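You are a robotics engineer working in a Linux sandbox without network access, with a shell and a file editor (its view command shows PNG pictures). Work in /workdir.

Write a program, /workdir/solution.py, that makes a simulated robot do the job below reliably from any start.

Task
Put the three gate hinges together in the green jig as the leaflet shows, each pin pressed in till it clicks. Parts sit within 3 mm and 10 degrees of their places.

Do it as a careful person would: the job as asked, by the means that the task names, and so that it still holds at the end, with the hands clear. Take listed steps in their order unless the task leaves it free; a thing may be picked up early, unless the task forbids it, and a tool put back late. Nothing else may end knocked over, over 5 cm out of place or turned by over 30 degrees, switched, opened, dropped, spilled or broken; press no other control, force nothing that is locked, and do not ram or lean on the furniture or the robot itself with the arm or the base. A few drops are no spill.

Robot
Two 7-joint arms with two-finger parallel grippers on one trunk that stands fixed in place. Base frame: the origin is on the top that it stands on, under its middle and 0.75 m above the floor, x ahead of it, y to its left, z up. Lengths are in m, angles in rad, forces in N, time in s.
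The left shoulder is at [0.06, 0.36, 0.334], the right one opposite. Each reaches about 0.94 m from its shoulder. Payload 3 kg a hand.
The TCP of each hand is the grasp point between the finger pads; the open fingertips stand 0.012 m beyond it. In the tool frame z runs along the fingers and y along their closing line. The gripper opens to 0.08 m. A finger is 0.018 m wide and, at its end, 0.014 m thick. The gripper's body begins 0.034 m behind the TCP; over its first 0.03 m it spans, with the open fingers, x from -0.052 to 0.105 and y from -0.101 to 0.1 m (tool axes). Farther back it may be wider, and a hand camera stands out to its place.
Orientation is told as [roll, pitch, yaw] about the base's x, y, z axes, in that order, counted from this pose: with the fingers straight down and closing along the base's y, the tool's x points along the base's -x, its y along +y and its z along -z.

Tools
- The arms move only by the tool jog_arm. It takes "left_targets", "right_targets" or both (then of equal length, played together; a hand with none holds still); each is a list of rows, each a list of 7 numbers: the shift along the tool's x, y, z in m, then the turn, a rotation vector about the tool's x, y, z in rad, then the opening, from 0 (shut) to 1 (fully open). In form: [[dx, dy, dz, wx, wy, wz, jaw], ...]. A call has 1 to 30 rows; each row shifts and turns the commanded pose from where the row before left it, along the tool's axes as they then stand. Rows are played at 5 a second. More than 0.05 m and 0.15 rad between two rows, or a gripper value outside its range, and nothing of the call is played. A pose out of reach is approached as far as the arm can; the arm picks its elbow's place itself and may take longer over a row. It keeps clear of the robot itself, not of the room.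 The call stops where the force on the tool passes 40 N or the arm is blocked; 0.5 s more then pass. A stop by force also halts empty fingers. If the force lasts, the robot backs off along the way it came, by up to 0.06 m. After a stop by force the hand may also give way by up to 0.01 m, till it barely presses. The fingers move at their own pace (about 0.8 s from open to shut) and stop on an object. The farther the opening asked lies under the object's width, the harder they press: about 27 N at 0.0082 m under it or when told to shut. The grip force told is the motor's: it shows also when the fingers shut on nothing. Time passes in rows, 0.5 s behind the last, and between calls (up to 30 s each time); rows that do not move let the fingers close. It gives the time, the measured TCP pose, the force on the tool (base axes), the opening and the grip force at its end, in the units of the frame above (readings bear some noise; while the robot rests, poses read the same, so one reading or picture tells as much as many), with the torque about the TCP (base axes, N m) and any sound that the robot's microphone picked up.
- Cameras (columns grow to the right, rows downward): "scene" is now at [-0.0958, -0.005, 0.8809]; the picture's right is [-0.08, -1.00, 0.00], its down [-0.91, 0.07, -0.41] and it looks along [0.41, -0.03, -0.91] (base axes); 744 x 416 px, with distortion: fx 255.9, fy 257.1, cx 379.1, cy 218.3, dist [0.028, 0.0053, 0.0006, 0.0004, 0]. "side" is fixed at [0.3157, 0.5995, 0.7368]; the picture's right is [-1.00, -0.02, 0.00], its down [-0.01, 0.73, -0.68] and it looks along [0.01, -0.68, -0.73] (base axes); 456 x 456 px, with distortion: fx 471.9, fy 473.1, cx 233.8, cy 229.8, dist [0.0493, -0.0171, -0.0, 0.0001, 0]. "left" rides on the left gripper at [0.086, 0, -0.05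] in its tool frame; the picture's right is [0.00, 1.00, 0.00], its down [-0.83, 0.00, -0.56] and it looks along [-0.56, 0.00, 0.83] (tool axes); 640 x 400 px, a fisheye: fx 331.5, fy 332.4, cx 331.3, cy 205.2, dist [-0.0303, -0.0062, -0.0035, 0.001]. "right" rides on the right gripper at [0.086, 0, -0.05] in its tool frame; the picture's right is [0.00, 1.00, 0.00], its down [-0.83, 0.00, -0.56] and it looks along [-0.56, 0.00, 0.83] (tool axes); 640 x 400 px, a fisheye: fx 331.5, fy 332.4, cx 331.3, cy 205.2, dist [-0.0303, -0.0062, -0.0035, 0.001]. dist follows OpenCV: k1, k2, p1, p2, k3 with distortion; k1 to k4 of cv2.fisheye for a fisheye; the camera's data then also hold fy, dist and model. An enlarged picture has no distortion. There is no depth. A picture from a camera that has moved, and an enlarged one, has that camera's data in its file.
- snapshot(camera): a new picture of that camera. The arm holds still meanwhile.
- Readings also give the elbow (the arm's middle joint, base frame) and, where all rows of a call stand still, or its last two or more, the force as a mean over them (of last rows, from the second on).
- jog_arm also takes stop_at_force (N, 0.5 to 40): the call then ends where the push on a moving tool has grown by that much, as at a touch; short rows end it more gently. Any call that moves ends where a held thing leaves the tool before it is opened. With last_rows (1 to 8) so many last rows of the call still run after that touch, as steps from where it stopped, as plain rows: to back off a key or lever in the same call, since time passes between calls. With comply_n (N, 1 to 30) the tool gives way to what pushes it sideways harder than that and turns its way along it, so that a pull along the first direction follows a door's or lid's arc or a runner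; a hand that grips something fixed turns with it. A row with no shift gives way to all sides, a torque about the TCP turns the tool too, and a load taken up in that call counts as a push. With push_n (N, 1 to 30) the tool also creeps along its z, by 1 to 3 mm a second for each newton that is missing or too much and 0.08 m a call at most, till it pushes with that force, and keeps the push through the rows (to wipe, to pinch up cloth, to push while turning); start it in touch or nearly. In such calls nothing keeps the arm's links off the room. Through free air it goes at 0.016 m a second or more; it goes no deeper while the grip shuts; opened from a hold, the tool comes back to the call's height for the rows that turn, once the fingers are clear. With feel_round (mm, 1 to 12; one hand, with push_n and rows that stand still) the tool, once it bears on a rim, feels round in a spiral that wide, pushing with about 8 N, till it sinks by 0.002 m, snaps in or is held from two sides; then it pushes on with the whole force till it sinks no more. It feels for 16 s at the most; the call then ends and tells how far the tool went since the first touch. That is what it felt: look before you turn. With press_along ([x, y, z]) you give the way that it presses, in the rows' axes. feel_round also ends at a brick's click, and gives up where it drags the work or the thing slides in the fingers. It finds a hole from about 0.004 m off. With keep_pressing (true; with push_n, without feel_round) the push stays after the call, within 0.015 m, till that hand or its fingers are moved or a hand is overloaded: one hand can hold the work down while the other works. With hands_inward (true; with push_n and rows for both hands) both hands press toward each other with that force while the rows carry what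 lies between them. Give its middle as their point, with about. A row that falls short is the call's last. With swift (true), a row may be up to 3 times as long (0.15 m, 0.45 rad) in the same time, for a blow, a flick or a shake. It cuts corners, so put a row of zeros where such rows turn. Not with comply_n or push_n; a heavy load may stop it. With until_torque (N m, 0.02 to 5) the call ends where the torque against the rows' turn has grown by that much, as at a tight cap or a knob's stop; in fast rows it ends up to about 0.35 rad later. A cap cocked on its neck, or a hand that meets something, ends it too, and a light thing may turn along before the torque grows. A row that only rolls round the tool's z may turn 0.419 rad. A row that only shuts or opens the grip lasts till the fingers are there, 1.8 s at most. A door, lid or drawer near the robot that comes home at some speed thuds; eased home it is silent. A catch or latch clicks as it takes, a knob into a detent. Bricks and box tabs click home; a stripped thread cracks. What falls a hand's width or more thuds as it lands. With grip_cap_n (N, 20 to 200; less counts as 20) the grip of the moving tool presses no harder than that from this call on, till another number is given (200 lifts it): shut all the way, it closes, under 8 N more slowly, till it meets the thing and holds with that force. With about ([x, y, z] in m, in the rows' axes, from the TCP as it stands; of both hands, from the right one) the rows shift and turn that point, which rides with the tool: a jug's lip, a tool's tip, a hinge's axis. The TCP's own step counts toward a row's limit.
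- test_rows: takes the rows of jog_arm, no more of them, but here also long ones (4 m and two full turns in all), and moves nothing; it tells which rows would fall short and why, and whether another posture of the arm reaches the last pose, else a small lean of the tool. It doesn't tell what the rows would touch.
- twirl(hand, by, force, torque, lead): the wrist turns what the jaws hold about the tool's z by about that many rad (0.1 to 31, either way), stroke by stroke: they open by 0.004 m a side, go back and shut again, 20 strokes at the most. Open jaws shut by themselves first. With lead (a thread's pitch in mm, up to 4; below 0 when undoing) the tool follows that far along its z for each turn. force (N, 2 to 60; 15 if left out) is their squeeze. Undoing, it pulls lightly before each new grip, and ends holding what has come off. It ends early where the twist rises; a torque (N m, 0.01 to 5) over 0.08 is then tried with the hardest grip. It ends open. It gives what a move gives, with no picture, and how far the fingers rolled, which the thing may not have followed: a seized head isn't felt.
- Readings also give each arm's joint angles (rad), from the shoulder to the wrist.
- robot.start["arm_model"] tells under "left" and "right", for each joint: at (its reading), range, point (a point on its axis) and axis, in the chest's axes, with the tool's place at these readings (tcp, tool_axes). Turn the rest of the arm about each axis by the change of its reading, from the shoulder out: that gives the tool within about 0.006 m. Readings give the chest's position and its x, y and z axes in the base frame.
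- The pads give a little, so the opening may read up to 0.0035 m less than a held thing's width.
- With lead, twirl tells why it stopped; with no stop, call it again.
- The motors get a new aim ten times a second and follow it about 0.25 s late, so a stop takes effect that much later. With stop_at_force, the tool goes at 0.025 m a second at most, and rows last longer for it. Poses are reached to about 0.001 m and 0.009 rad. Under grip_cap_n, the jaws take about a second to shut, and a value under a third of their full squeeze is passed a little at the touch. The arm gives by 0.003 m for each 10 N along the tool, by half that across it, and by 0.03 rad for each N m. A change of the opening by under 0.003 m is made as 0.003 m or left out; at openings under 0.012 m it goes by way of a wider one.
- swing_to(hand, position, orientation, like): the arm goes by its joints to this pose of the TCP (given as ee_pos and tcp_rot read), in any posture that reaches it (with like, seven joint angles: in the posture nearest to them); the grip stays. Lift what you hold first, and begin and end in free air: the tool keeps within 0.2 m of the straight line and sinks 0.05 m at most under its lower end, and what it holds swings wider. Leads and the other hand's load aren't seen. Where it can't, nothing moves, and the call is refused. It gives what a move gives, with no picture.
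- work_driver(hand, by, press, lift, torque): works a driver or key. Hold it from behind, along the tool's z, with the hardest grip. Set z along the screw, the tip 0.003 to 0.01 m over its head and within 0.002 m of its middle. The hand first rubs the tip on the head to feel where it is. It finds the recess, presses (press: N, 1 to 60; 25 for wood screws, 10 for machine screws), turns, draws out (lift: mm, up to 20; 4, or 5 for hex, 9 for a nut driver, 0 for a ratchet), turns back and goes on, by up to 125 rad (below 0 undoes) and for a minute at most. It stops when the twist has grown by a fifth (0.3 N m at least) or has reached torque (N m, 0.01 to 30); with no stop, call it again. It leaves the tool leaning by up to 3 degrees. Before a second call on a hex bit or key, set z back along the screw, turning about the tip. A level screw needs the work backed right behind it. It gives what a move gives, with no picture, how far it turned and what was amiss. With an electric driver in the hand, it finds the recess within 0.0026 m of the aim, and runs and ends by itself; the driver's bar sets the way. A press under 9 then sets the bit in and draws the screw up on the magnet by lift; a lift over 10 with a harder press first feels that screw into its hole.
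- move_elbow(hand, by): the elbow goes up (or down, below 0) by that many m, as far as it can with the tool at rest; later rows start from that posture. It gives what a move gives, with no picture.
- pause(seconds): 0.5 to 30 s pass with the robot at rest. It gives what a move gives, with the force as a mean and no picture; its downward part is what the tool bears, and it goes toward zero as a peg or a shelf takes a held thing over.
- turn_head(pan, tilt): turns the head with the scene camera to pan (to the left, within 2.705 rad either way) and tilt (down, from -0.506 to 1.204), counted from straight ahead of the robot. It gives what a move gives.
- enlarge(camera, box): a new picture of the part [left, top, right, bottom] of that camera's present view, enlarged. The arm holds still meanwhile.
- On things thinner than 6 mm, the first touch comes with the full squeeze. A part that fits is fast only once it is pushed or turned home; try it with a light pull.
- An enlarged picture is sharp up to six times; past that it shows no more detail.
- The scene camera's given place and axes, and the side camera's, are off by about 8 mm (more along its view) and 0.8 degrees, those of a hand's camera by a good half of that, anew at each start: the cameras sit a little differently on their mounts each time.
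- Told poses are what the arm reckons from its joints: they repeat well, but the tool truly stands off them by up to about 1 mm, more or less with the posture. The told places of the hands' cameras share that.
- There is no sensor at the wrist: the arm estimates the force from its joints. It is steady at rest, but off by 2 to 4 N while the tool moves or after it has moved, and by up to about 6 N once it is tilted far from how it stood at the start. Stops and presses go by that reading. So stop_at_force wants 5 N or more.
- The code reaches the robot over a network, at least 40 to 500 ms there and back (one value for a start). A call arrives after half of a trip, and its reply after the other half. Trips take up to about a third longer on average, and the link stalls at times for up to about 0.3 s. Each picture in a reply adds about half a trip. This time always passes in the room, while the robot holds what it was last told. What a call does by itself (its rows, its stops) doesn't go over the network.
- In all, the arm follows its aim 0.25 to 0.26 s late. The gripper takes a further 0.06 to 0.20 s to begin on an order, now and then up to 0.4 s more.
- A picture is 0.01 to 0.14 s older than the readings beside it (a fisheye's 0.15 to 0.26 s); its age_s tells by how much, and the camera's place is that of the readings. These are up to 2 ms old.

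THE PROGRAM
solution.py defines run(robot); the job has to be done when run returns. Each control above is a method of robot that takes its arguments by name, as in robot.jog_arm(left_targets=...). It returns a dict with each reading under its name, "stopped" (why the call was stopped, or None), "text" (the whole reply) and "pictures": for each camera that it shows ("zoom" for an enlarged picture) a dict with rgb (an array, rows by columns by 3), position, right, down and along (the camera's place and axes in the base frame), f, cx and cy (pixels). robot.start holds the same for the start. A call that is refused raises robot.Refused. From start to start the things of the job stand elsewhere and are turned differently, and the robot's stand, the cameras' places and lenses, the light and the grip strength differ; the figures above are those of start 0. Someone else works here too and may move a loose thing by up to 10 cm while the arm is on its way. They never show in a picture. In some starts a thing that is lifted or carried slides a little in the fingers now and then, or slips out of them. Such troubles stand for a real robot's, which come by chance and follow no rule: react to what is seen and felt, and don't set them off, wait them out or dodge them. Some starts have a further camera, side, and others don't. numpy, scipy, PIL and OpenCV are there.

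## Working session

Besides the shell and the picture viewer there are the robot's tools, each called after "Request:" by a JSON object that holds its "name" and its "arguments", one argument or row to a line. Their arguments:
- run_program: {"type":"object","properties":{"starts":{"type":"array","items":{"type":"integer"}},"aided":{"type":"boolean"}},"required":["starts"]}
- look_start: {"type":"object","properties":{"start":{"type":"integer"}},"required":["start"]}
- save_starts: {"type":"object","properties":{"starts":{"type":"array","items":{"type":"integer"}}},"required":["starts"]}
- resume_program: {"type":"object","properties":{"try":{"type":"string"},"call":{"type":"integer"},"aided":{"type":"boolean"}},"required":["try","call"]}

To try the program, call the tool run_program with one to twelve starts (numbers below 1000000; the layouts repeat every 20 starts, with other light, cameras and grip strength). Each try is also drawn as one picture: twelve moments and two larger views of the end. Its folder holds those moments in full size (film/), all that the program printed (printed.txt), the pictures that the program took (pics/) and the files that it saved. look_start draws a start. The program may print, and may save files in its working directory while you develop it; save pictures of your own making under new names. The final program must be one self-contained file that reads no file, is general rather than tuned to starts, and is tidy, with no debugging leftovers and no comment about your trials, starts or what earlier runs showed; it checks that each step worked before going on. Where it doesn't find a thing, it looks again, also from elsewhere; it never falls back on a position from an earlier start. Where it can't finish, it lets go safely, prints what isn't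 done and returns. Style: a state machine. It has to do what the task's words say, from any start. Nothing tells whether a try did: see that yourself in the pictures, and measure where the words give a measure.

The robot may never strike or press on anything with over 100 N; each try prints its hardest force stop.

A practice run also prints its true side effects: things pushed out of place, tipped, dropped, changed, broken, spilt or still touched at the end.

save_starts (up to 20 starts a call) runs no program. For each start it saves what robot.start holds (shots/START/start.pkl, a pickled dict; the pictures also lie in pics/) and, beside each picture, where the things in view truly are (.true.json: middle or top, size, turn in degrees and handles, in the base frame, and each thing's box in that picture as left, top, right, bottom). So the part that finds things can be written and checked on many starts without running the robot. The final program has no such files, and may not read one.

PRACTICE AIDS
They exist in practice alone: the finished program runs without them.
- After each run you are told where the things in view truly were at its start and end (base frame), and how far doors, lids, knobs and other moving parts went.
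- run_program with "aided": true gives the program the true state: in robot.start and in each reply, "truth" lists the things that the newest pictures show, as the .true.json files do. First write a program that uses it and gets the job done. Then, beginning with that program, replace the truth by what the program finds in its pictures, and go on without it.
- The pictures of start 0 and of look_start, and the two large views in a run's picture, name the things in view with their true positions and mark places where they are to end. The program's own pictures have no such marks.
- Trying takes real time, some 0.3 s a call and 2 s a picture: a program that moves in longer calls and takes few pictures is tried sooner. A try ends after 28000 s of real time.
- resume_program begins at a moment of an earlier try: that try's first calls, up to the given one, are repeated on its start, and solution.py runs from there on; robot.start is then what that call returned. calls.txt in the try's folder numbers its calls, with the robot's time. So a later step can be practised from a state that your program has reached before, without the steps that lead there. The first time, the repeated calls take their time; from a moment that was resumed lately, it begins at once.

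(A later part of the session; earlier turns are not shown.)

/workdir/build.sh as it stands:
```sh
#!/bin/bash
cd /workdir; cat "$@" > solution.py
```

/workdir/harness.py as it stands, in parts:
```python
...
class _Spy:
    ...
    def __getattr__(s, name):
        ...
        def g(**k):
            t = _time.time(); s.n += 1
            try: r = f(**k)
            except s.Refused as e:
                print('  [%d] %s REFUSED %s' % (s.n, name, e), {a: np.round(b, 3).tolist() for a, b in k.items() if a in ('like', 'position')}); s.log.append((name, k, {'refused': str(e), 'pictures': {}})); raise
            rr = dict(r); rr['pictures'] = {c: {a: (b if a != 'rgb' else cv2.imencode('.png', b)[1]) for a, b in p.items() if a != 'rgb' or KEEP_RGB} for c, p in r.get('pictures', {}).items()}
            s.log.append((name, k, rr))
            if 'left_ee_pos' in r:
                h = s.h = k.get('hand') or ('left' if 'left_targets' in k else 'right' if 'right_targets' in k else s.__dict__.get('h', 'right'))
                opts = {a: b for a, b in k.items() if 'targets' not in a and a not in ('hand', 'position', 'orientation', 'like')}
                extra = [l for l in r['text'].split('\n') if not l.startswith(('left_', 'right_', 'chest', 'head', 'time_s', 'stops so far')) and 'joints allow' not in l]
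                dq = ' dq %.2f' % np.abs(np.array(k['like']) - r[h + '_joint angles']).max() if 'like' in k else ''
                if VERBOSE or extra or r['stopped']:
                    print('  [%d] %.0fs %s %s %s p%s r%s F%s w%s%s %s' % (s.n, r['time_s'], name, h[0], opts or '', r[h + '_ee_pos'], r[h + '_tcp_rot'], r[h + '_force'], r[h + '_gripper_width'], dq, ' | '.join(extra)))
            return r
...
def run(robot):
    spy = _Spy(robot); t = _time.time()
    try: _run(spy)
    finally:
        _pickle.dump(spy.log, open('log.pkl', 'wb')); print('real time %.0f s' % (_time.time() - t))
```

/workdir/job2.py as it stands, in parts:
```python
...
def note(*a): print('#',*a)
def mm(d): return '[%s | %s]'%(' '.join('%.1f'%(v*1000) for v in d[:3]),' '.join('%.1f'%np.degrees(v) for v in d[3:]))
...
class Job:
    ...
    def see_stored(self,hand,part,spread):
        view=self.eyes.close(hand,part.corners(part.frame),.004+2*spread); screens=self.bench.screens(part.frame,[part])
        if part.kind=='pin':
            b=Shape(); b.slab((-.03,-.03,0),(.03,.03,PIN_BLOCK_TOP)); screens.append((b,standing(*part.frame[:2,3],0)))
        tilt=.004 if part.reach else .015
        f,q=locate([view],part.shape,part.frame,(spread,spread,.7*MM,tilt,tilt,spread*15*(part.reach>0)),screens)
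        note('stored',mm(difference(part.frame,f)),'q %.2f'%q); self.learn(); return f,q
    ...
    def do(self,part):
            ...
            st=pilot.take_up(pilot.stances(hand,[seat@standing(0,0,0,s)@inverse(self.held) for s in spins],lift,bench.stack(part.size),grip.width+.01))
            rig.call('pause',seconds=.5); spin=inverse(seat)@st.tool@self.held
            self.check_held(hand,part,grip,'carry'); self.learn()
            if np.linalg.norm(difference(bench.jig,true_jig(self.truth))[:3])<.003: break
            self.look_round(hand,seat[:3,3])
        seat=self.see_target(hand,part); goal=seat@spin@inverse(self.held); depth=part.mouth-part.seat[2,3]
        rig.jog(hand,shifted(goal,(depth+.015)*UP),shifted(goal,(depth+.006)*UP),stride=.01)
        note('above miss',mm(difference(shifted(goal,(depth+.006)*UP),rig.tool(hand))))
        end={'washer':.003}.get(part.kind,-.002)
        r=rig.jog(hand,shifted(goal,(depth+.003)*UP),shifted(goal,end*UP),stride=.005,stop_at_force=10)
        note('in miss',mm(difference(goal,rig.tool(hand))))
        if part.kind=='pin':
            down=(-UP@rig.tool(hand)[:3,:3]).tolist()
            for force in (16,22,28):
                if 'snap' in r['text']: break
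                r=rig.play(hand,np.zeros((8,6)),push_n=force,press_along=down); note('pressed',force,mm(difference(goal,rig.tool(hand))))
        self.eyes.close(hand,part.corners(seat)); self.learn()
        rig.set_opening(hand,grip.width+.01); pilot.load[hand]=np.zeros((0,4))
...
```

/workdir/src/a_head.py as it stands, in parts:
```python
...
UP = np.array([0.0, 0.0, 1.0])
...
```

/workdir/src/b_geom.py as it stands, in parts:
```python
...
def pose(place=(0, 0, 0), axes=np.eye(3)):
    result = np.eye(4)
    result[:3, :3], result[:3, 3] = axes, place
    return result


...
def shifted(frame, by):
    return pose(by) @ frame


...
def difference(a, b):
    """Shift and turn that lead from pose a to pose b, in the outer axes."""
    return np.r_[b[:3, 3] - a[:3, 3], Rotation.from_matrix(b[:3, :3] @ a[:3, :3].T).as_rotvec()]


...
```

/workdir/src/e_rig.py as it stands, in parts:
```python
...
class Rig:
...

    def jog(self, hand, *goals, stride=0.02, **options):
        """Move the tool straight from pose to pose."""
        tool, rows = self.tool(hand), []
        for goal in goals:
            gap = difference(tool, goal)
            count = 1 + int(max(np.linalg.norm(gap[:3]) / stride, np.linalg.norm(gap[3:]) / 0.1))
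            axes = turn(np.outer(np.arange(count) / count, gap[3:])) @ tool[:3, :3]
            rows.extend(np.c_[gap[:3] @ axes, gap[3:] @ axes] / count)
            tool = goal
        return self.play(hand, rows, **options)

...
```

Request:
{"name": "run_program", "arguments": {
  "starts": [0,1,2],
  "aided": true
}}

```text
start 0: the program ran to its end; ended at 514 s after 322 calls; force stops 0; side effects: none; picture: runs/015_start0/film.png
truly, at the start (base frame, m): hinge jig middle [0.299, -0.034, 0.014], turned -21.0 degrees; small lower leaf middle [0.23, 0.148, 0.032], turned -95.0 degrees; small nylon washer middle [0.211, -0.421, 0.023], turned -101.0 degrees; small upper leaf middle [0.374, 0.277, 0.039], turned -95.0 degrees; medium lower leaf middle [0.245, 0.287, 0.036], turned -95.0 degrees; medium nylon washer middle [0.234, -0.303, 0.023], turned -101.0 degrees; medium upper leaf middle [0.365, 0.207, 0.043], turned -95.0 degrees; large lower leaf middle [0.243, 0.217, 0.039], turned -95.0 degrees; large nylon washer middle [0.223, -0.362, 0.023], turned -101.0 degrees; large upper leaf middle [0.356, 0.138, 0.048], turned -95.0 degrees; small hinge pin middle [0.301, -0.377, 0.037], turned -11.0 degrees; medium hinge pin middle [0.29, -0.436, 0.037], turned -11.0 degrees; large hinge pin middle [0.313, -0.318, 0.037], turned -11.0 degrees; hinge leaflet middle [0.58, -0.191, 0.133], turned -92.0 degrees; hinge leaf board middle [0.3, 0.212, 0.006], turned -95.0 degrees
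truly, at the end (base frame, m): hinge jig middle [0.299, -0.034, 0.014], turned -21.0 degrees; small lower leaf middle [0.223, 0.003, 0.033], turned -22.0 degrees; small nylon washer middle [0.215, -0.017, 0.057], turned -172.0 degrees; small upper leaf middle [0.208, -0.037, 0.087], turned -21.0 degrees; medium lower leaf middle [0.303, -0.025, 0.037], turned -21.0 degrees; medium nylon washer middle [0.295, -0.049, 0.064], turned -66.0 degrees; medium upper leaf middle [0.285, -0.072, 0.098], turned -21.0 degrees; large lower leaf middle [0.383, -0.052, 0.04], turned -22.0 degrees; large nylon washer middle [0.374, -0.079, 0.071], turned -70.0 degrees; large upper leaf middle [0.363, -0.105, 0.109], turned -21.0 degrees; small hinge pin middle [0.215, -0.017, 0.058], turned -12.0 degrees; medium hinge pin middle [0.294, -0.049, 0.065], turned 10.0 degrees; large hinge pin middle [0.373, -0.078, 0.072], turned 8.0 degrees
rge upper leaf
# grip left 0 cost 0.25 slack 62
  [300] 477s jog_arm l  p[0.2939, -0.0494, 0.1572] r[0.002, 0.002, 0.67] F[-0.5, -0.8, 0.1] w0.0406 
  [301] 480s swing_to l  p[0.3334, -0.0437, 0.1593] r[-0.068, -0.049, 0.223] F[-1.5, -1.2, -0.5] w0.0406 dq 0.04 
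  [302] 482s swing_to l  p[0.3839, 0.1353, 0.112] r[-0.002, -0.003, -0.087] F[-0.7, -0.8, -0.2] w0.0406 dq 0.08 
  [303] 484s pause l {'seconds': 0.5} p[0.3839, 0.1354, 0.112] r[-0.004, -0.003, -0.087] F[-0.8, -1.0, -0.2] w0.0406 
# stored [0.0 -0.1 -0.4 | -0.0 0.0 0.5] q 0.61
  [305] 487s jog_arm l {'stop_at_force': 8} p[0.3842, 0.1356, 0.0614] r[0.005, 0.005, -0.077] F[-0.8, -1.4, 0.8] w0.0406 
# stored [0.1 0.2 0.1 | -0.0 0.0 0.1] q 0.56
# grip miss [-0.2 0.1 0.3 | -0.3 -0.3 -0.0]
  [307] 489s jog_arm l  p[0.3839, 0.1357, 0.0615] r[0.005, 0.005, -0.079] F[-1.6, -1.3, 1.1] w0.0268 
  [308] 492s jog_arm l  p[0.3839, 0.136, 0.1112] r[0.005, 0.004, -0.079] F[-1.8, -0.4, -2.9] w0.0268 
# held [-0.1 0.0 0.4 | 0.0 -0.0 0.0] q 0.68 at [-0.1 0.1 0.2 | 0.0 0.0 0.0]
  [310] 495s swing_to l  p[0.4398, 0.1457, 0.2032] r[-0.108, 0.196, 1.213] F[-1.6, -0.3, -3.5] w0.0268 dq 0.01 
  [311] 498s swing_to l  p[0.3739, -0.078, 0.171] r[0.007, 0.005, 1.208] F[-1.8, -0.7, -3.4] w0.0268 dq 0.05 
  [312] 499s pause l {'seconds': 0.5} p[0.3739, -0.078, 0.1711] r[0.005, 0.005, 1.208] F[-1.6, -0.8, -3.5] w0.0268 
# held [-0.0 -0.0 0.0 | 0.1 0.1 0.1] q 0.65 at [-0.2 0.1 0.2 | 0.0 0.0 0.0]
# jig [0.1 -0.2 0.1 | 0.0 -0.0 -0.0] q 0.63
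# base large pin [-0.1 0.1 -0.0 | -0.1 -0.1 -0.0] q 0.77
  [315] 502s jog_arm l  p[0.3735, -0.0793, 0.1557] r[0.007, 0.003, 1.199] F[-2.3, -0.2, -2.2] w0.0268 
# above miss [-0.1 -0.9 0.4 | 0.1 -0.1 -0.4]
  [316] 505s jog_arm l {'stop_at_force': 10} p[0.3735, -0.0781, 0.1237] r[0.007, 0.001, 1.208] F[-1.6, -0.3, 1.3] w0.0268 
# in miss [-0.1 0.3 -0.6 | 0.2 -0.1 0.1]
  [318] 507s jog_arm l  p[0.3737, -0.078, 0.1226] r[0.005, 0.003, 1.208] F[-1.2, -0.8, 0.1] w0.0369 
  [319] 508s jog_arm l  p[0.3728, -0.0783, 0.1706] r[0.014, 0.005, 1.209] F[-0.1, -1.5, -0.5] w0.0369 
# SEATED [0.2 -0.3 -1.0 | 0.3 -0.3 0.2] q 0.53 {'name': 'large upper leaf', 'centre': [0.363, -0.105, 0.109], 'size': [0.027, 0.083, 0.073], 'yaw': -21.0, 'tilt': 1, 'foot_top_z': [0.071, 0.147]}
  [321] 512s swing_to l  p[0.4593, 0.1265, 0.4594] r[-0.155, 0.122, 0.12] F[-1.3, -1.1, -0.1] w0.0369 dq 0.01 
  [322] 514s swing_to l  p[0.4756, 0.3602, 0.5423] r[-0.001, -0.044, -0.002] F[-0.7, -1.7, -0.4] w0.0369 dq 0.00 
real time 658 s

start 1: the program ran to its end; ended at 420 s after 313 calls; force stops 1, the hardest at 40 N; side effects: none; picture: runs/015_start1/film.png
truly, at the start (base frame, m): hinge jig middle [0.255, -0.033, 0.014], turned 86.0 degrees; small lower leaf middle [0.239, 0.196, 0.032], turned -96.0 degrees; small nylon washer middle [0.292, -0.36, 0.023], turned -81.0 degrees; small upper leaf middle [0.385, 0.323, 0.039], turned -96.0 degrees; medium lower leaf middle [0.256, 0.335, 0.036], turned -96.0 degrees; medium nylon washer middle [0.275, -0.241, 0.023], turned -81.0 degrees; medium upper leaf middle [0.375, 0.253, 0.043], turned -96.0 degrees; large lower leaf middle [0.253, 0.265, 0.039], turned -96.0 degrees; large nylon washer middle [0.284, -0.301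, 0.023], turned -81.0 degrees; large upper leaf middle [0.365, 0.184, 0.048], turned -96.0 degrees; small hinge pin middle [0.363, -0.289, 0.037], turned 9.0 degrees; medium hinge pin middle [0.372, -0.348, 0.037], turned 9.0 degrees; large hinge pin middle [0.354, -0.229, 0.037], turned 9.0 degrees; hinge leaflet middle [0.552, 0.033, 0.133], turned -88.0 degrees; hinge leaf board middle [0.31, 0.26, 0.006], turned -96.0 degrees; hinge pin board middle [0.323, -0.295, 0.014], turned -81.0 degrees
truly, at the end (base frame, m): hinge jig middle [0.255, -0.033, 0.014], turned 86.0 degrees; small lower leaf middle [0.243, -0.117, 0.033], turned 86.0 degrees; small nylon washer middle [0.264, -0.119, 0.057], turned -65.0 degrees; small upper leaf middle [0.286, -0.121, 0.086], turned 86.0 degrees; medium lower leaf middle [0.245, -0.032, 0.037], turned 87.0 degrees; medium nylon washer middle [0.269, -0.035, 0.064], turned -63.0 degrees; medium upper leaf middle [0.295, -0.036, 0.098], turned 86.0 degrees; large lower leaf middle [0.247, 0.053, 0.04], turned 86.0 degrees; large nylon washer middle [0.275, 0.051, 0.071], turned -63.0 degrees; large upper leaf middle [0.304, 0.049, 0.109], turned 86.0 degrees; small hinge pin middle [0.264, -0.119, 0.058], turned 16.0 degrees; medium hinge pin middle [0.27, -0.034, 0.065], turned 16.0 degrees; large hinge pin middle [0.275, 0.051, 0.072], turned 16.0 degrees
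pper leaf', 'centre': [0.294, -0.036, 0.098], 'size': [0.024, 0.073, 0.065], 'yaw': 86.0, 'tilt': 1, 'foot_top_z': [0.065, 0.131]}
===== large upper leaf
# grip left 0 cost 0.27 slack 50
  [292] 387s jog_arm l  p[0.27, -0.0338, 0.1568] r[0.0, -0.002, 2.559] F[-2.8, -0.2, 0.7] w0.0407 
  [293] 390s swing_to l  p[0.3278, -0.0209, 0.1589] r[0.075, 0.028, -2.702] F[-2.4, 1.0, 0.4] w0.0407 dq 0.02 
  [294] 393s swing_to l  p[0.3928, 0.1813, 0.1126] r[-0.002, -0.004, -0.099] F[-1.8, 0.3, 0.0] w0.0407 dq 0.02 
  [295] 394s pause l {'seconds': 0.5} p[0.3928, 0.1811, 0.1124] r[-0.002, -0.004, -0.101] F[-2.0, 0.1, 0.1] w0.0407 
# stored [0.2 0.3 -0.4 | -0.1 -0.0 0.5] q 0.62
  [297] 398s jog_arm l {'stop_at_force': 8} p[0.3932, 0.1818, 0.0615] r[-0.002, 0.007, -0.101] F[-1.8, 1.1, 0.2] w0.0407 
# stored [-0.0 0.0 -0.1 | -0.1 0.0 0.0] q 0.59
# grip miss [-0.2 -0.2 0.0 | 0.1 -0.4 0.3]
  [299] 399s jog_arm l  p[0.393, 0.1818, 0.0616] r[-0.002, 0.007, -0.101] F[-1.9, 0.9, 0.2] w0.0271 
  [300] 401s jog_arm l  p[0.3927, 0.1817, 0.1104] r[-0.002, 0.007, -0.101] F[-2.5, 0.7, -2.4] w0.0271 
# held [-0.3 0.2 -0.3 | 0.1 -0.2 -0.1] q 0.70 at [-0.1 0.0 -0.2 | 0.0 0.0 0.0]
  [302] 403s swing_to l  p[0.3874, 0.1364, 0.1589] r[0.014, -0.061, -0.662] F[-1.0, 1.9, -3.1] w0.0271 dq 0.04 
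  [303] 407s swing_to l  p[0.2752, 0.0514, 0.1702] r[0.002, 0.007, 3.075] F[-1.7, 0.4, -2.3] w0.0271 dq 0.01 
  [304] 408s pause l {'seconds': 0.5} p[0.2752, 0.0514, 0.1701] r[0.001, 0.007, 3.077] F[-2.0, 0.4, -2.2] w0.0271 
# held [0.2 0.1 -0.2 | 0.0 -0.3 -0.1] q 0.60 at [0.4 0.1 -0.4 | 0.0 0.0 0.0]
# jig [0.3 0.1 0.1 | 0.0 0.0 -0.0] q 0.57
# base large pin [-0.1 -0.2 0.3 | 0.1 -0.1 -0.0] q 0.84
  [307] 410s jog_arm l  p[0.2754, 0.0505, 0.1553] r[0.0, 0.019, 3.077] F[-2.8, 0.9, -2.2] w0.0271 
# above miss [0.2 -0.4 0.7 | 0.0 -0.2 0.1]
  [308] 413s jog_arm l {'stop_at_force': 10} p[0.2749, 0.0502, 0.1236] r[0.0, 0.018, 3.075] F[-1.2, 2.3, 4.3] w0.0271 
# in miss [-0.3 -0.7 -0.0 | 0.0 -0.2 0.0]
  [310] 414s jog_arm l  p[0.2749, 0.0502, 0.1238] r[0.0, 0.019, 3.075] F[-0.7, 1.6, 1.2] w0.037 
  [311] 416s jog_arm l  p[0.2754, 0.0517, 0.1683] r[0.003, 0.012, 3.068] F[-3.1, 1.3, -1.4] w0.037 
# SEATED [-0.4 -0.3 -1.6 | 0.1 0.0 0.1] q 0.56 {'name': 'large upper leaf', 'centre': [0.304, 0.049, 0.109], 'size': [0.027, 0.083, 0.073], 'yaw': 86.0, 'tilt': 1, 'foot_top_z': [0.072, 0.147]}
  [313] 420s swing_to l  p[0.4752, 0.3602, 0.5416] r[-0.002, -0.041, 0.004] F[-1.6, 1.1, 0.3] w0.037 dq 0.00 
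real time 561 s

start 2: the program ran to its end; ended at 422 s after 320 calls; force stops 0; side effects: none; picture: runs/015_start2/film.png
truly, at the start (base frame, m): hinge jig middle [0.316, -0.022, 0.014], turned -14.0 degrees; small lower leaf middle [0.235, 0.187, 0.032], turned -97.0 degrees; small nylon washer middle [0.254, -0.326, 0.023], turned -99.0 degrees; small upper leaf middle [0.383, 0.31, 0.039], turned -97.0 degrees; medium lower leaf middle [0.254, 0.325, 0.036], turned -97.0 degrees; medium nylon washer middle [0.273, -0.207, 0.023], turned -99.0 degrees; medium upper leaf middle [0.371, 0.241, 0.043], turned -97.0 degrees; large lower leaf middle [0.25, 0.255, 0.039], turned -97.0 degrees; large nylon washer middle [0.264, -0.267, 0.023], turned -99.0 degrees; large upper leaf middle [0.36, 0.172, 0.048], turned -97.0 degrees; small hinge pin middle [0.343, -0.279, 0.037], turned -9.0 degrees; medium hinge pin middle [0.333, -0.339, 0.037], turned -9.0 degrees; large hinge pin middle [0.352, -0.22, 0.037], turned -9.0 degrees; hinge leaflet middle [0.584, -0.038, 0.133], turned -87.0 degrees; hinge leaf board middle [0.306, 0.249, 0.006], turned -97.0 degrees; hinge pin board middle [0.303, -0.273, 0.014], turned -99.0 degrees
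truly, at the end (base frame, m): hinge jig middle [0.316, -0.022, 0.014], turned -14.0 degrees; small lower leaf middle [0.235, 0.005, 0.033], turned -14.0 degrees; small nylon washer middle [0.229, -0.015, 0.057], turned -65.0 degrees; small upper leaf middle [0.224, -0.037, 0.087], turned -14.0 degrees; medium lower leaf middle [0.319, -0.013, 0.037], turned -14.0 degrees; medium nylon washer middle [0.313, -0.037, 0.064], turned -85.0 degrees; medium upper leaf middle [0.306, -0.062, 0.098], turned -15.0 degrees; large lower leaf middle [0.402, -0.031, 0.04], turned -14.0 degrees; large nylon washer middle [0.395, -0.058, 0.071], turned -85.0 degrees; large upper leaf middle [0.388, -0.086, 0.109], turned -15.0 degrees; small hinge pin middle [0.23, -0.016, 0.058], turned -5.0 degrees; medium hinge pin middle [0.313, -0.038, 0.065], turned -5.0 degrees; large hinge pin middle [0.395, -0.058, 0.072], turned -5.0 degrees
01 
  [299] 394s swing_to l  p[0.3885, 0.1688, 0.1124] r[0.002, 0.002, -0.126] F[-1.6, -0.8, 0.8] w0.0404 dq 0.01 
  [300] 396s pause l {'seconds': 0.5} p[0.3884, 0.1687, 0.112] r[0.002, 0.004, -0.124] F[-1.4, -0.8, 0.9] w0.0404 
# stored [-0.0 0.3 -0.4 | -0.1 0.0 0.2] q 0.58
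  [302] 399s jog_arm l {'stop_at_force': 8} p[0.3878, 0.1688, 0.0611] r[-0.005, 0.0, -0.115] F[-1.7, 0.5, 1.6] w0.0404 
# stored [0.2 0.0 -0.1 | -0.1 0.0 0.1] q 0.58
# grip miss [0.2 0.2 0.5 | 0.3 -0.0 -0.1]
  [304] 400s jog_arm l  p[0.3875, 0.1687, 0.0613] r[-0.004, -0.007, -0.117] F[-2.4, 0.2, 1.3] w0.0272 
  [305] 402s jog_arm l  p[0.3879, 0.1691, 0.1115] r[-0.003, -0.007, -0.115] F[-1.0, 0.8, -3.5] w0.0272 
# held [0.2 -0.3 -0.1 | 0.1 -0.1 0.3] q 0.69 at [-0.2 0.1 -0.3 | 0.0 0.0 0.0]
  [307] 405s swing_to l  p[0.4013, 0.1568, 0.1718] r[0.354, 0.318, 1.405] F[0.1, 0.6, -3.9] w0.0272 dq 0.08 
  [308] 407s swing_to l  p[0.4594, 0.008, 0.1783] r[0.004, -0.054, 1.471] F[-0.9, 1.4, -3.7] w0.0272 dq 0.03 
  [309] 408s swing_to l  p[0.3947, -0.0587, 0.1706] r[-0.002, -0.009, 1.326] F[-0.4, 0.5, -3.2] w0.0272 dq 0.02 
  [310] 409s pause l {'seconds': 0.5} p[0.3948, -0.0586, 0.1706] r[-0.002, -0.006, 1.328] F[-0.1, 0.9, -3.0] w0.0272 
# held [0.1 -0.0 -0.3 | -0.0 -0.3 0.0] q 0.64 at [0.2 0.1 -0.6 | 0.0 0.0 0.0]
# jig [0.3 -0.3 -0.0 | 0.0 -0.0 0.0] q 0.66
# base large pin [0.3 0.0 0.4 | -0.0 0.2 0.0] q 0.73
  [313] 411s jog_arm l  p[0.3954, -0.0576, 0.1544] r[0.002, 0.006, 1.328] F[0.1, 0.3, -2.0] w0.0272 
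# above miss [0.0 0.5 0.1 | -0.3 0.2 0.1]
  [314] 414s jog_arm l {'stop_at_force': 10} p[0.3953, -0.0579, 0.1233] r[0.001, -0.005, 1.323] F[-1.4, -0.5, -2.8] w0.0272 stopped in row 8 (left hand): the force on the tool changed by as much as was asked; the commanded pose now lies on the row's line, as far along as the tool got
# in miss [-0.1 0.2 -0.0 | 0.3 0.0 -0.2]
  [316] 415s jog_arm l  p[0.3954, -0.0579, 0.1233] r[0.0, -0.005, 1.323] F[-1.4, -0.4, -0.1] w0.0368 
  [317] 416s jog_arm l  p[0.3952, -0.0582, 0.17] r[0.0, -0.004, 1.323] F[-1.9, 0.4, -0.6] w0.0368 
# SEATED [0.5 0.2 -0.4 | -0.2 -0.1 -0.4] q 0.60 {'name': 'large upper leaf', 'centre': [0.388, -0.086, 0.109], 'size': [0.027, 0.083, 0.073], 'yaw': -15.0, 'tilt': 1, 'foot_top_z': [0.072, 0.147]}
  [319] 420s swing_to l  p[0.4623, 0.1263, 0.446] r[-0.195, 0.199, 0.131] F[-0.8, 0.5, -0.3] w0.0368 dq 0.02 
  [320] 422s swing_to l  p[0.476, 0.3596, 0.5415] r[-0.002, -0.038, -0.004] F[-0.6, 0.4, -0.3] w0.0368 dq 0.00 
real time 563 s
```

```bash
cd /workdir && for i in 0 1 2; do echo == $i; grep -E "=====|REFUSED|TROUBLE|LOST|MOVED|NOT THERE|pressed|heard|40 N|SEATED|# grip [lr]|in miss|refused|free way" runs/015_start$i/printed.txt | cut -c1-210 | sed -e 's/{.name.*yaw/{yaw/' | awk '{printf "%s%s", (/=====/?"\n":" ; "), $0}' | cut -c1-700; done
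```

```text
== 0

===== small lower leaf ; # grip right 2 cost 0.70 slack 22 ; # in miss [0.4 0.5 13.9 | 0.0 0.1 0.2] ; # SEATED [0.5 0.1 -0.6 | 0.1 0.1 -0.1] q 0.61 {yaw': -21.0, 'tilt': 0, 'foot_top_z': [0.012, 0.054]}
===== medium lower leaf ; # grip right 0 cost 0.54 slack 19 ; # in miss [0.0 0.5 -0.2 | -0.3 -0.0 -0.3] ; # SEATED [-0.0 0.3 -0.3 | -0.1 0.2 -0.6] q 0.67 {yaw': -22.0, 'tilt': 0, 'foot_top_z': [0.012, 0.061]}
===== large lower leaf ; # grip right 0 cost 0.22 slack 19 ; # in miss [-0.2 -0.4 -0.5 | 0.3 0.1 -0.1] ; # SEATED [-0.2 0.0 -1.0 | 0.1 -0.4 -0.3] q 0.53 {yaw': -21.0, 'tilt': 0, 'foot_top_z': [0.012, 0.068]}
===== small pin ; # grip left 0 cost 0.71 slack 20 ; # in miss [-0.5 -0.4 5.2 | -0.1 -0.3 -0.0] ;   [145] 229s jog_arm l {'push_n': 16, 'press_along': [0.0029999955000020247, -0.006999911333754265, 0.9999710002136657]} p[0.215, -0.017, 0.0777] r[0.005, -0.004, -1.238] F[-3.8, 0.5, 16.0] w0.0113 heard: snap ; # pressed 16 [-0.0 -1.3 -0.5 | -0.2 -0.2 0.0] ; # SEATED [-0.1 -0.3 0.2 | 0.3 -0.1 0.0] q 0.81 {yaw': -11.0, 'tilt': 0, 'foot_top_z': [0.032, 0.084]}
===== medium pin ; # grip left 1 cost 0.69 slack 16 ; # in miss [-0.3 -0.3 5.1 | 0.0 0.1 -0.1] ; # pressed 16 [0.6 -1.3 0.9 | -0.2 -0.1 0.1] ;   [168] 269s jog_arm l {'push_n': 22, 'press_along': [0.1672108424827043, -0.0029577590439964913, 0.9859167235713479]} p[0.295, -0.0479, 0.0852] r[0.003, -0.178, -1.143] F[-3.9, 1.7, 21.4] w0.0132 heard: snap ; # pressed 22 [0.8 -1.4 -0.5 | -0.5 -0.1 0.1] ; # SEATED [0.0 -0.4 -0.1 | 0.4 0.2 -0.0] q 0.79 {yaw': 10.0, 'tilt': 0, 'foot_top_z': [0.039, 0.091]}
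===== large pin ; # grip left 0 cost 0.18 slack 31 ; # in miss [-0.1 0.7 3.6 | 0.1 0.3 0.2] ;   [189] 301s jog_arm l {'push_n': 16, 'press_along': [-0.009999833334166664, 0.0049997291698176925, 0.9999375010677004]} p[0.3732, -0.0778, 0.092] r[-0.005, 0.007, -0.883] F[-2.6, 0.7, 15.8] w0.0153 heard: snap ; # pressed 16 [0.5 -0.6 -0.8 | -0.1 0.2 0.2] ; # SEATED [-0.2 -0.5 -0.4 | 0.2 0.1 0.0] q 0.84 {yaw': 8.0, 'tilt': 0, 'foot_top_z': [0.046, 0.098]}
===== small washer ; # grip left 3 cost 1.63 slack 10 ; # in miss [0.3 -0.3 3.0 | -0.1 -0.1 0.1] ; # SEATED [0.0 0.2 0.3 | 0.1 -0.1 0.0] q 0.57 {yaw': -172.0, 'tilt': 0, 'foot_top_z': [0.054, 0.059]}
===== medium washer ; # grip left 1 cost 0.55 slack 16 ; # in miss [0.4 -0.9 28.4 | 0.4 0.2 0.0] ; # SEATED [0.3 -0.5 -0.4 | -0.2 -0.0 -0.0] q 0.53 {yaw': -66.0, 'tilt': 0, 'foot_top_z': [0.061, 0.066]}
===== large washer ; # grip left 1 cost 1.17 slack 10 ; # in miss [0.4 -0.3 4.2 | -0.1 -0.0 -0.2] ; # SEATED [0.2 0.0 0.1 | -0.0 -0.1 -0.0] q 0.57 {yaw': -70.0, 'tilt': 0, 'foot_top_z': [0.068, 0.073]}
===== small upper leaf ; # grip left 3 cost 0.42 slack 24 ; # in miss [0.5 0.1 -0.5 | -0.1 -0.2 0.1] ; # SEATED [0.4 -0.3 -0.3 | 0.5 -0.5 0.0] q 0.64 {yaw': -21.0, 'tilt': 1, 'foot_top_z': [0.058, 0.115]}
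===== medium upper leaf ; # grip left 3 cost 0.34 slack 15 ; # in miss [0.3 -0.4 -0.4 | -0.0 -0.0 0.0] ; # SEATED [0.1 -0.3 -0.0 | 0.4 -0.2 -0.1] q 0.71 {yaw': -21.0, 'tilt': 1, 'foot_top_z': [0.065, 0.131]}
===== large upper leaf ; # grip left 0 cost 0.25 slack 62 ; # in miss [-0.1 0.3 -0.6 | 0.2 -0.1 0.1] ; # SEATED [0.2 -0.3 -1.0 | 0.3 -0.3 0.2] q 0.53 {yaw': -21.0, 'tilt': 1, 'foot_top_z': [0.071, 0.147]}
== 1

===== small lower leaf ; # grip right 6 cost 0.99 slack 17 ; # in miss [0.6 0.3 0.6 | -0.1 -0.2 -0.3] ; # SEATED [-0.3 -0.1 -0.0 | -0.2 -0.2 -0.4] q 0.66 {yaw': 86.0, 'tilt': 0, 'foot_top_z': [0.012, 0.054]}
===== medium lower leaf ; # grip right 0 cost 0.68 slack 16 ; # in miss [0.0 -0.3 0.2 | -0.2 0.1 -0.2] ; # SEATED [0.2 -0.2 -0.6 | -0.2 0.1 -0.2] q 0.74 {yaw': 87.0, 'tilt': 0, 'foot_top_z': [0.012, 0.061]}
===== large lower leaf ; # grip right 0 cost 0.28 slack 19 ; # in miss [0.8 -0.6 -0.4 | 0.2 0.4 -0.4] ; # SEATED [-0.2 -0.6 -0.2 | -0.1 0.1 -0.4] q 0.58 {yaw': 86.0, 'tilt': 0, 'foot_top_z': [0.012, 0.068]}
===== small pin ; # grip left 0 cost 0.64 slack 42 ; # in miss [-0.1 0.0 4.8 | -0.4 -0.1 0.0] ;   [140] 193s jog_arm l {'push_n': 16, 'press_along': [0.003999989333341866, 0.001999982666698933, 0.9999900000273332]} p[0.265, -0.1189, 0.0782] r[-0.002, -0.005, -1.018] F[-1.7, 3.9, 15.1] w0.0112 heard: snap ; # pressed 16 [0.0 -0.7 -0.3 | -0.4 -0.2 0.1] ; # SEATED [-0.3 -0.5 -0.2 | 0.2 0.1 -0.0] q 0.86 {yaw': 17.0, 'tilt': 0, 'foot_top_z': [0.032, 0.084]}
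===== medium pin ; # grip left 0 cost 0.18 slack 42 ; # in miss [-0.3 0.2 5.7 | 0.1 -0.2 -0.1] ;   [161] 221s jog_arm l {'push_n': 16, 'press_along': [0.004999979166692707, -0.002999958000136399, 0.9999830000856663]} p[0.2698, -0.0344, 0.0853] r[0.002, -0.007, -0.752] F[-3.4, 3.4, 11.0] w0.0139 heard: snap ; # pressed 16 [-0.1 -0.3 0.6 | -0.0 -0.2 -0.1] ; # SEATED [0.1 -0.0 -0.5 | 0.1 0.0 0.0] q 0.85 {yaw': 16.0, 'tilt': 0, 'foot_top_z': [0.039, 0.091]}
===== large pin ; # grip left 0 cost 0.18 slack 42 ; # in miss [0.1 0.7 5.6 | -0.0 -0.0 0.1] ; # pressed 16 [0.6 -0.1 4.8 | -0.2 -0.2 -0.0] ;   [183] 250s jog_arm l {'push_n': 22, 'press_along': [-0.006999942833473391, -0.003999891334003363, 0.9999675003067069]} p[0.2754, 0.0502, 0.0925] r[0.003, 0.003, -0.76] F[-3.2, 4.6, 18.7] w0.0154 heard: snap ; # pressed 22 [0.5 -0.1 0.1 | -0.2 -0.2 -0.0] ; # SEATED [0.2 0.2 -0.6 | 0.1 0.0 0.0] q 0.86 {yaw': 16.0, 'tilt': 0, 'foot_top_z': [0.046, 0.098]}
===== small washer ; # grip left 0 cost 0.23 slack 22 ; # in miss [-0.7 0.2 2.9 | -0.2 0.0 0.2] ; # SEATED [-0.6 -0.3 -0.6 | 0.1 -0.0 0.0] q 0.50 {yaw': -65.0, 'tilt': 0, 'foot_top_z': [0.054, 0.059]}
===== medium washer ; # grip left 0 cost 0.16 slack 35 ; # in miss [-0.3 -0.1 3.0 | 0.1 0.1 0.4] ; # SEATED [-0.1 -0.4 -0.1 | 0.1 -0.0 0.0] q 0.54 {yaw': -63.0, 'tilt': 0, 'foot_top_z': [0.061, 0.066]}
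===== large washer ; # grip left 0 cost 0.19 slack 17 ; # in miss [0.3 0.2 3.2 | 0.0 0.1 -0.1] ; # SEATED [0.1 0.2 -0.1 | 0.2 -0.0 0.0] q 0.55 {yaw': -63.0, 'tilt': 0, 'foot_top_z': [0.068, 0.073]}
===== small upper leaf ; # grip left 3 cost 0.38 slack 24 ; # in miss [-0.2 -0.8 0.0 | 0.1 0.3 0.3] ; # SEATED [0.2 0.3 -0.7 | -0.1 0.6 -0.3] q 0.67 {yaw': 87.0, 'tilt': 1, 'foot_top_z': [0.058, 0.115]}
===== medium upper leaf ; # grip left 3 cost 0.35 slack 15 ;   [287] 383s jog_arm l {'stop_at_force': 10} p[0.2699, -0.0338, 0.1099] r[0.0, -0.002, 2.559] F[-2.8, 0.4, -0.5] w0.0235 stopped in row 8 (left hand): the force on the tool passed its limit at 40 N (the reading ; # in miss [-0.3 0.3 -0.2 | -0.1 -0.1 -0.1] ; # SEATED [0.1 0.3 -0.2 | 0.2 0.4 -0.5] q 0.70 {yaw': 86.0, 'tilt': 1, 'foot_top_z': [0.065, 0.131]}
===== large upper leaf ; # grip left 0 cost 0.27 slack 50 ; # in miss [-0.3 -0.7 -0.0 | 0.0 -0.2 0.0] ; # SEATED [-0.4 -0.3 -1.6 | 0.1 0.0 0.1] q 0.56 {yaw': 86.0, 'tilt': 1, 'foot_top_z': [0.072, 0.147]}
== 2

===== small lower leaf ; # grip right 0 cost 0.79 slack 17 ; # in miss [-0.4 -0.3 0.1 | -0.1 -0.4 0.1] ; # SEATED [0.1 0.2 -0.5 | 0.0 -0.2 0.3] q 0.66 {yaw': -14.0, 'tilt': 0, 'foot_top_z': [0.012, 0.054]}
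===== medium lower leaf ; # grip right 0 cost 0.60 slack 16 ; # in miss [-0.2 0.8 0.1 | 0.2 0.1 0.1] ; # SEATED [0.3 0.0 -0.0 | -0.1 -0.1 0.0] q 0.69 {yaw': -14.0, 'tilt': 0, 'foot_top_z': [0.012, 0.061]}
===== large lower leaf ; # grip right 0 cost 0.31 slack 15 ; # in miss [-0.1 0.1 -0.1 | 0.1 -0.1 0.4] ; # SEATED [0.8 -0.0 -0.2 | -0.0 -0.3 0.4] q 0.59 {yaw': -14.0, 'tilt': 0, 'foot_top_z': [0.012, 0.068]}
===== small pin ; # grip left 0 cost 0.67 slack 42 ; # in miss [0.0 -0.2 5.5 | -0.4 -0.0 -0.2] ;   [145] 198s jog_arm l {'push_n': 16, 'press_along': [0.004999979166692708, 0.0009999873333614664, 0.9999870000323334]} p[0.23, -0.0175, 0.0781] r[-0.002, -0.007, -1.124] F[-2.5, 3.6, 12.7] w0.0112 heard: snap ; # pressed 16 [0.1 -1.3 -0.0 | -0.5 -0.0 -0.2] ; # SEATED [-0.3 -0.5 0.2 | 0.2 0.1 -0.0] q 0.83 {yaw': -5.0, 'tilt': 0, 'foot_top_z': [0.032, 0.084]}
===== medium pin ; # grip left 0 cost 0.18 slack 37 ; # in miss [0.3 -0.4 5.0 | -0.3 0.0 0.0] ;   [166] 226s jog_arm l {'push_n': 16, 'press_along': [0.001999998666666933, -0.006999928833592393, 0.9999735001497081]} p[0.3129, -0.0376, 0.085] r[0.009, -0.002, -1.121] F[-3.9, 2.4, 12.8] w0.0132 heard: snap ; # pressed 16 [0.6 -1.0 -0.2 | -0.2 -0.1 0.0] ; # SEATED [0.2 -0.5 0.3 | 0.3 0.1 -0.0] q 0.84 {yaw': -5.0, 'tilt': 0, 'foot_top_z': [0.039, 0.091]}
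===== large pin ; # grip left 0 cost 0.14 slack 42 ; # in miss [0.2 -0.2 4.7 | -0.1 -0.0 -0.1] ;   [187] 251s jog_arm l {'push_n': 16, 'press_along': [0.004999979166692708, 0.006999855334370263, 0.9999630004323312]} p[0.3958, -0.0593, 0.0919] r[-0.007, -0.004, -1.124] F[-3.6, 5.6, 14.9] w0.0152 heard: snap ; # pressed 16 [0.6 -0.6 -0.3 | -0.0 0.0 -0.1] ; # SEATED [-0.2 -0.4 -0.4 | 0.1 0.2 0.0] q 0.83 {yaw': -5.0, 'tilt': 0, 'foot_top_z': [0.046, 0.098]}
===== small washer ; # grip left 0 cost 0.33 slack 15 ; # in miss [0.0 0.7 2.4 | -0.2 -0.2 -0.2] ; # SEATED [-0.1 1.1 0.0 | 0.0 -0.1 -0.0] q 0.55 {yaw': -65.0, 'tilt': 0, 'foot_top_z': [0.054, 0.059]}
===== medium washer ; # grip left 0 cost 0.17 slack 29 ; # in miss [0.4 0.1 2.8 | 0.1 0.0 -0.3] ; # SEATED [0.1 -0.1 0.2 | -0.0 -0.1 0.0] q 0.52 {yaw': -85.0, 'tilt': 0, 'foot_top_z': [0.061, 0.066]}
===== large washer ; # grip left 0 cost 0.16 slack 18 ; # in miss [-0.6 0.7 3.4 | -0.1 0.1 -0.0] ; # SEATED [-0.1 -0.0 0.3 | 0.0 -0.0 0.0] q 0.54 {yaw': -85.0, 'tilt': 0, 'foot_top_z': [0.068, 0.073]}
===== small upper leaf ; # grip left 3 cost 0.44 slack 22 ; # in miss [0.1 -0.5 0.2 | 0.2 -0.1 -0.1] ; # SEATED [0.4 -0.8 -0.2 | 0.4 -0.3 0.0] q 0.72 {yaw': -14.0, 'tilt': 0, 'foot_top_z': [0.059, 0.115]}
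===== medium upper leaf ; # grip left 3 cost 0.35 slack 16 ; # in miss [-0.2 0.0 -0.1 | -0.0 0.0 -0.1] ; # SEATED [-0.2 -0.2 -0.5 | 0.6 -0.1 -0.5] q 0.63 {yaw': -15.0, 'tilt': 1, 'foot_top_z': [0.065, 0.131]}
===== large upper leaf ; # grip left 0 cost 0.29 slack 51 ; # in miss [-0.1 0.2 -0.0 | 0.3 0.0 -0.2] ; # SEATED [0.5 0.2 -0.4 | -0.2 -0.1 -0.4] q 0.60 {yaw': -15.0, 'tilt': 1, 'foot_top_z': [0.072, 0.147]}
```

View /workdir/runs/015_start1/film.png

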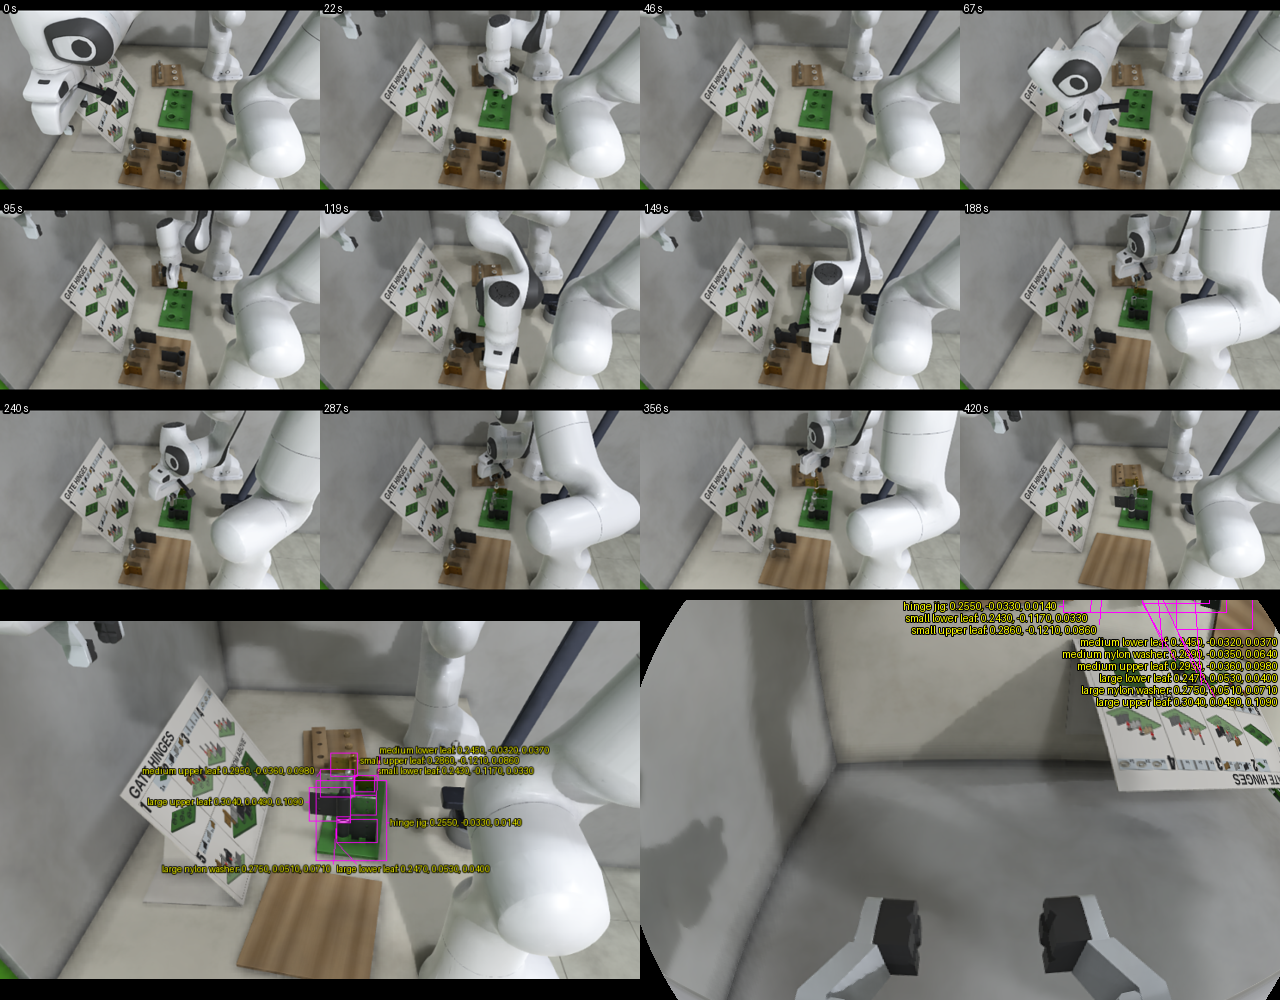

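```bash
cd /workdir; awk '/===== small lower/,/===== medium lower/' runs/015_start0/printed.txt | tail -12 | cut -c1-330; awk '/===== medium washer/,/===== large washer/' runs/015_start0/printed.txt | cut -c1-330; grep "40 N" runs/015_start1/printed.txt
```

```text
  [71] 111s swing_to r  p[0.2147, -0.0185, 0.0841] r[-0.014, -0.002, -1.681] F[1.0, -0.2, -2.5] w0.021 dq 0.06 
  [72] 113s pause r {'seconds': 0.5} p[0.2147, -0.0184, 0.0841] r[-0.014, -0.002, -1.681] F[1.0, 0.1, -2.5] w0.021 
# held [0.2 -0.2 -0.1 | -0.0 -0.3 0.4] q 0.56 at [1.0 -0.1 0.2 | 0.0 0.0 0.0]
# jig [-0.2 -0.1 0.1 | -0.0 -0.0 -0.1] q 0.72
  [75] 115s jog_arm r  p[0.2143, -0.0186, 0.0678] r[-0.004, 0.004, -1.665] F[0.9, 0.4, -1.8] w0.021 
# above miss [-0.5 -0.2 -0.4 | 0.0 -0.4 0.3]
  [76] 117s jog_arm r {'stop_at_force': 10} p[0.2152, -0.0179, 0.0601] r[-0.012, 0.003, -1.667] F[1.0, 0.1, -1.8] w0.021 stopped in row 4 (right hand): the force on the tool changed by as much as was asked; the commanded pose now lies on the row's line, as far along as the tool got
# in miss [0.4 0.5 13.9 | 0.0 0.1 0.2]
  [78] 119s jog_arm r  p[0.2152, -0.0179, 0.0601] r[-0.012, 0.003, -1.667] F[1.1, 0.0, -0.5] w0.031 
  [79] 120s jog_arm r  p[0.2155, -0.0183, 0.0837] r[-0.014, 0.004, -1.676] F[-0.1, -0.3, -1.7] w0.031 
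# SEATED [0.5 0.1 -0.6 | 0.1 0.1 -0.1] q 0.61 {'name': 'small lower leaf', 'centre': [0.223, 0.003, 0.033], 'size': [0.021, 0.063, 0.042], 'yaw': -21.0, 'tilt': 0, 'foot_top_z': [0.012, 0.054]}
===== medium lower leaf
===== medium washer
# grip left 1 cost 0.55 slack 16
  [216] 348s jog_arm l  p[0.2166, -0.0191, 0.1145] r[-0.002, -0.293, 2.255] F[-0.5, -2.0, 0.2] w0.0377 
  [217] 350s swing_to l  p[0.3324, -0.1054, 0.154] r[-0.139, -0.108, 2.355] F[-0.6, -1.7, -0.3] w0.0377 dq 0.01 
  [218] 352s swing_to l  p[0.2357, -0.3035, 0.0802] r[-0.001, -0.14, 2.948] F[0.3, -1.1, 1.7] w0.0377 dq 0.01 
  [219] 353s pause l {'seconds': 0.5} p[0.2355, -0.3034, 0.0799] r[-0.001, -0.141, 2.948] F[-0.4, -1.7, 1.6] w0.0377 
# stored [0.7 0.3 -0.2 | 0.1 -0.0 0.0] q 0.54
  [221] 357s jog_arm l {'stop_at_force': 8} p[0.2357, -0.3035, 0.0301] r[-0.001, -0.141, 2.948] F[-0.3, -2.7, 0.4] w0.0377 
# stored [-0.1 0.4 0.0 | -0.2 -0.1 0.0] q 0.53
# grip miss [-0.1 1.0 -0.4 | -0.1 -0.1 0.1]
  [223] 359s jog_arm l  p[0.2357, -0.3033, 0.0301] r[-0.002, -0.141, 2.957] F[-0.2, -1.6, 0.6] w0.0223 
  [224] 361s jog_arm l  p[0.2353, -0.3032, 0.0798] r[-0.004, -0.141, 2.957] F[-0.6, -1.1, -0.2] w0.0223 
# held [0.1 0.1 -0.3 | -0.0 -0.1 0.0] q 0.40 at [-0.1 -0.7 7.6 | 0.0 0.0 0.0]
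  [226] 365s swing_to l  p[0.2961, -0.0482, 0.1228] r[-0.005, -0.145, -2.8] F[-0.9, -2.2, 0.3] w0.0223 dq 0.00 
  [227] 366s pause l {'seconds': 0.5} p[0.2959, -0.0485, 0.1227] r[-0.005, -0.145, -2.8] F[-1.1, -2.2, 0.4] w0.0223 
# held [0.2 0.1 -0.0 | -0.0 -0.1 0.0] q 0.44 at [0.1 -0.6 7.6 | 0.0 0.0 0.0]
# jig [-0.0 0.3 0.0 | 0.0 0.0 -0.0] q 0.65
# base medium pin [0.1 -0.4 -0.3 | 0.3 0.1 -0.0] q 0.75
  [230] 369s jog_arm l  p[0.2957, -0.0482, 0.1077] r[-0.002, -0.136, -2.801] F[-0.7, -1.7, 0.6] w0.0223 
# above miss [0.1 0.2 0.7 | -0.1 -0.3 0.1]
  [231] 371s jog_arm l {'stop_at_force': 10} p[0.296, -0.0493, 0.0994] r[-0.014, -0.141, -2.8] F[-1.3, -1.8, 1.8] w0.0223 stopped in row 5 (left hand): the force on the tool changed by as much as was asked; the commanded pose now lies on the row's line, as far along as the tool got
# in miss [0.4 -0.9 28.4 | 0.4 0.2 0.0]
  [233] 372s jog_arm l  p[0.2951, -0.049, 0.0995] r[-0.014, -0.141, -2.8] F[-0.2, -1.9, 0.2] w0.0333 
  [234] 374s jog_arm l  p[0.2956, -0.0478, 0.123] r[-0.005, -0.145, -2.809] F[-1.3, -2.4, -0.4] w0.0333 
# SEATED [0.3 -0.5 -0.4 | -0.2 -0.0 -0.0] q 0.53 {'name': 'medium nylon washer', 'centre': [0.295, -0.049, 0.064], 'size': [0.023, 0.024, 0.005], 'yaw': -66.0, 'tilt': 0, 'foot_top_z': [0.061, 0.066]}
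===== large washer
  [287] 383s jog_arm l {'stop_at_force': 10} p[0.2699, -0.0338, 0.1099] r[0.0, -0.002, 2.559] F[-2.8, 0.4, -0.5] w0.0235 stopped in row 8 (left hand): the force on the tool passed its limit at 40 N (the readings are from after the stop); the commanded pose is now the measured one
```

```bash
cd /workdir && python3 - <<'E'
s=open('src/e_rig.py').read()
s=s.replace('''    def jog(self, hand, *goals, stride=0.02, **options):
        """Move the tool straight from pose to pose."""
        tool, rows = self.tool(hand), []
        for goal in goals:
''','''    def jog(self, hand, *goals, strides=0.02, **options):
        """Move the tool straight from pose to pose, in rows no longer than the strides."""
        tool, rows = self.tool(hand), []
        for goal, stride in zip(goals, np.broadcast_to(strides, len(goals))):
''')
open('src/e_rig.py','w').write(s)
s=open('job2.py').read().replace('stride=','strides=')
a=s.index("        r=rig.jog(hand,shifted(goal,(depth+.003)*UP)"); b=s.index("        if part.kind=='pin':\n            down")
s=s[:a]+'''        land={'washer':.003,'pin':.005}.get(part.kind,0.0)
        for force in (10,14,18):
            now=difference(goal,rig.tool(hand))[2]
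            way=[(z,st_) for z,st_ in ((depth+.002,.004),(depth-.004,.002),(land+.003,.005),(end,.0015)) if z<now-.001]
            r=rig.jog(hand,*[shifted(goal,z*UP) for z,_ in way],strides=[x for _,x in way],stop_at_force=force)
            note('in miss',force,mm(difference(goal,rig.tool(hand))))
            if difference(goal,rig.tool(hand))[2]<land+.0025: break
'''+s[b:]
s=s.replace("end={'washer':.003}.get(part.kind,-.002)","end={'washer':.003}.get(part.kind,-.001)")
open('job2.py','w').write(s)
s=open('harness.py').read()
s=s.replace("('hand', 'position', 'orientation', 'like')","('hand', 'position', 'orientation', 'like', 'press_along')").replace("extra = [l for l","extra = [l.split('; the commanded pose')[0] for l")
s=s.replace("print('real time %.0f s' % (_time.time() - t))","print('real time %.0f s' % (_time.time() - t)); print(' ' * 2500)")
open('harness.py','w').write(s)
E
cat > brief.sh <<'E'
#!/bin/bash
for d in "$@"; do echo; echo "== $d"; grep -E "=====|REFUSED|TROUBLE|LOST|MOVED|NOT THERE|NOW|pressed|40 N|SEATED|# grip [lr]|in miss|refused|free way|Error|Traceback" $d/printed.txt | sed -e 's/{.name.*yaw/{yaw/' -e 's/ | [-0-9. ]*\]/]/' | cut -c1-170 | awk '{printf "%s%s", (/=====/?"\n":" ; "), $0}' | cut -c1-900; done
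E
chmod +x brief.sh; ./build.sh src/[a-i]_*.py devlib.py job2.py harness.py && python3 -c "import solution"
```

```text
(no output)
```

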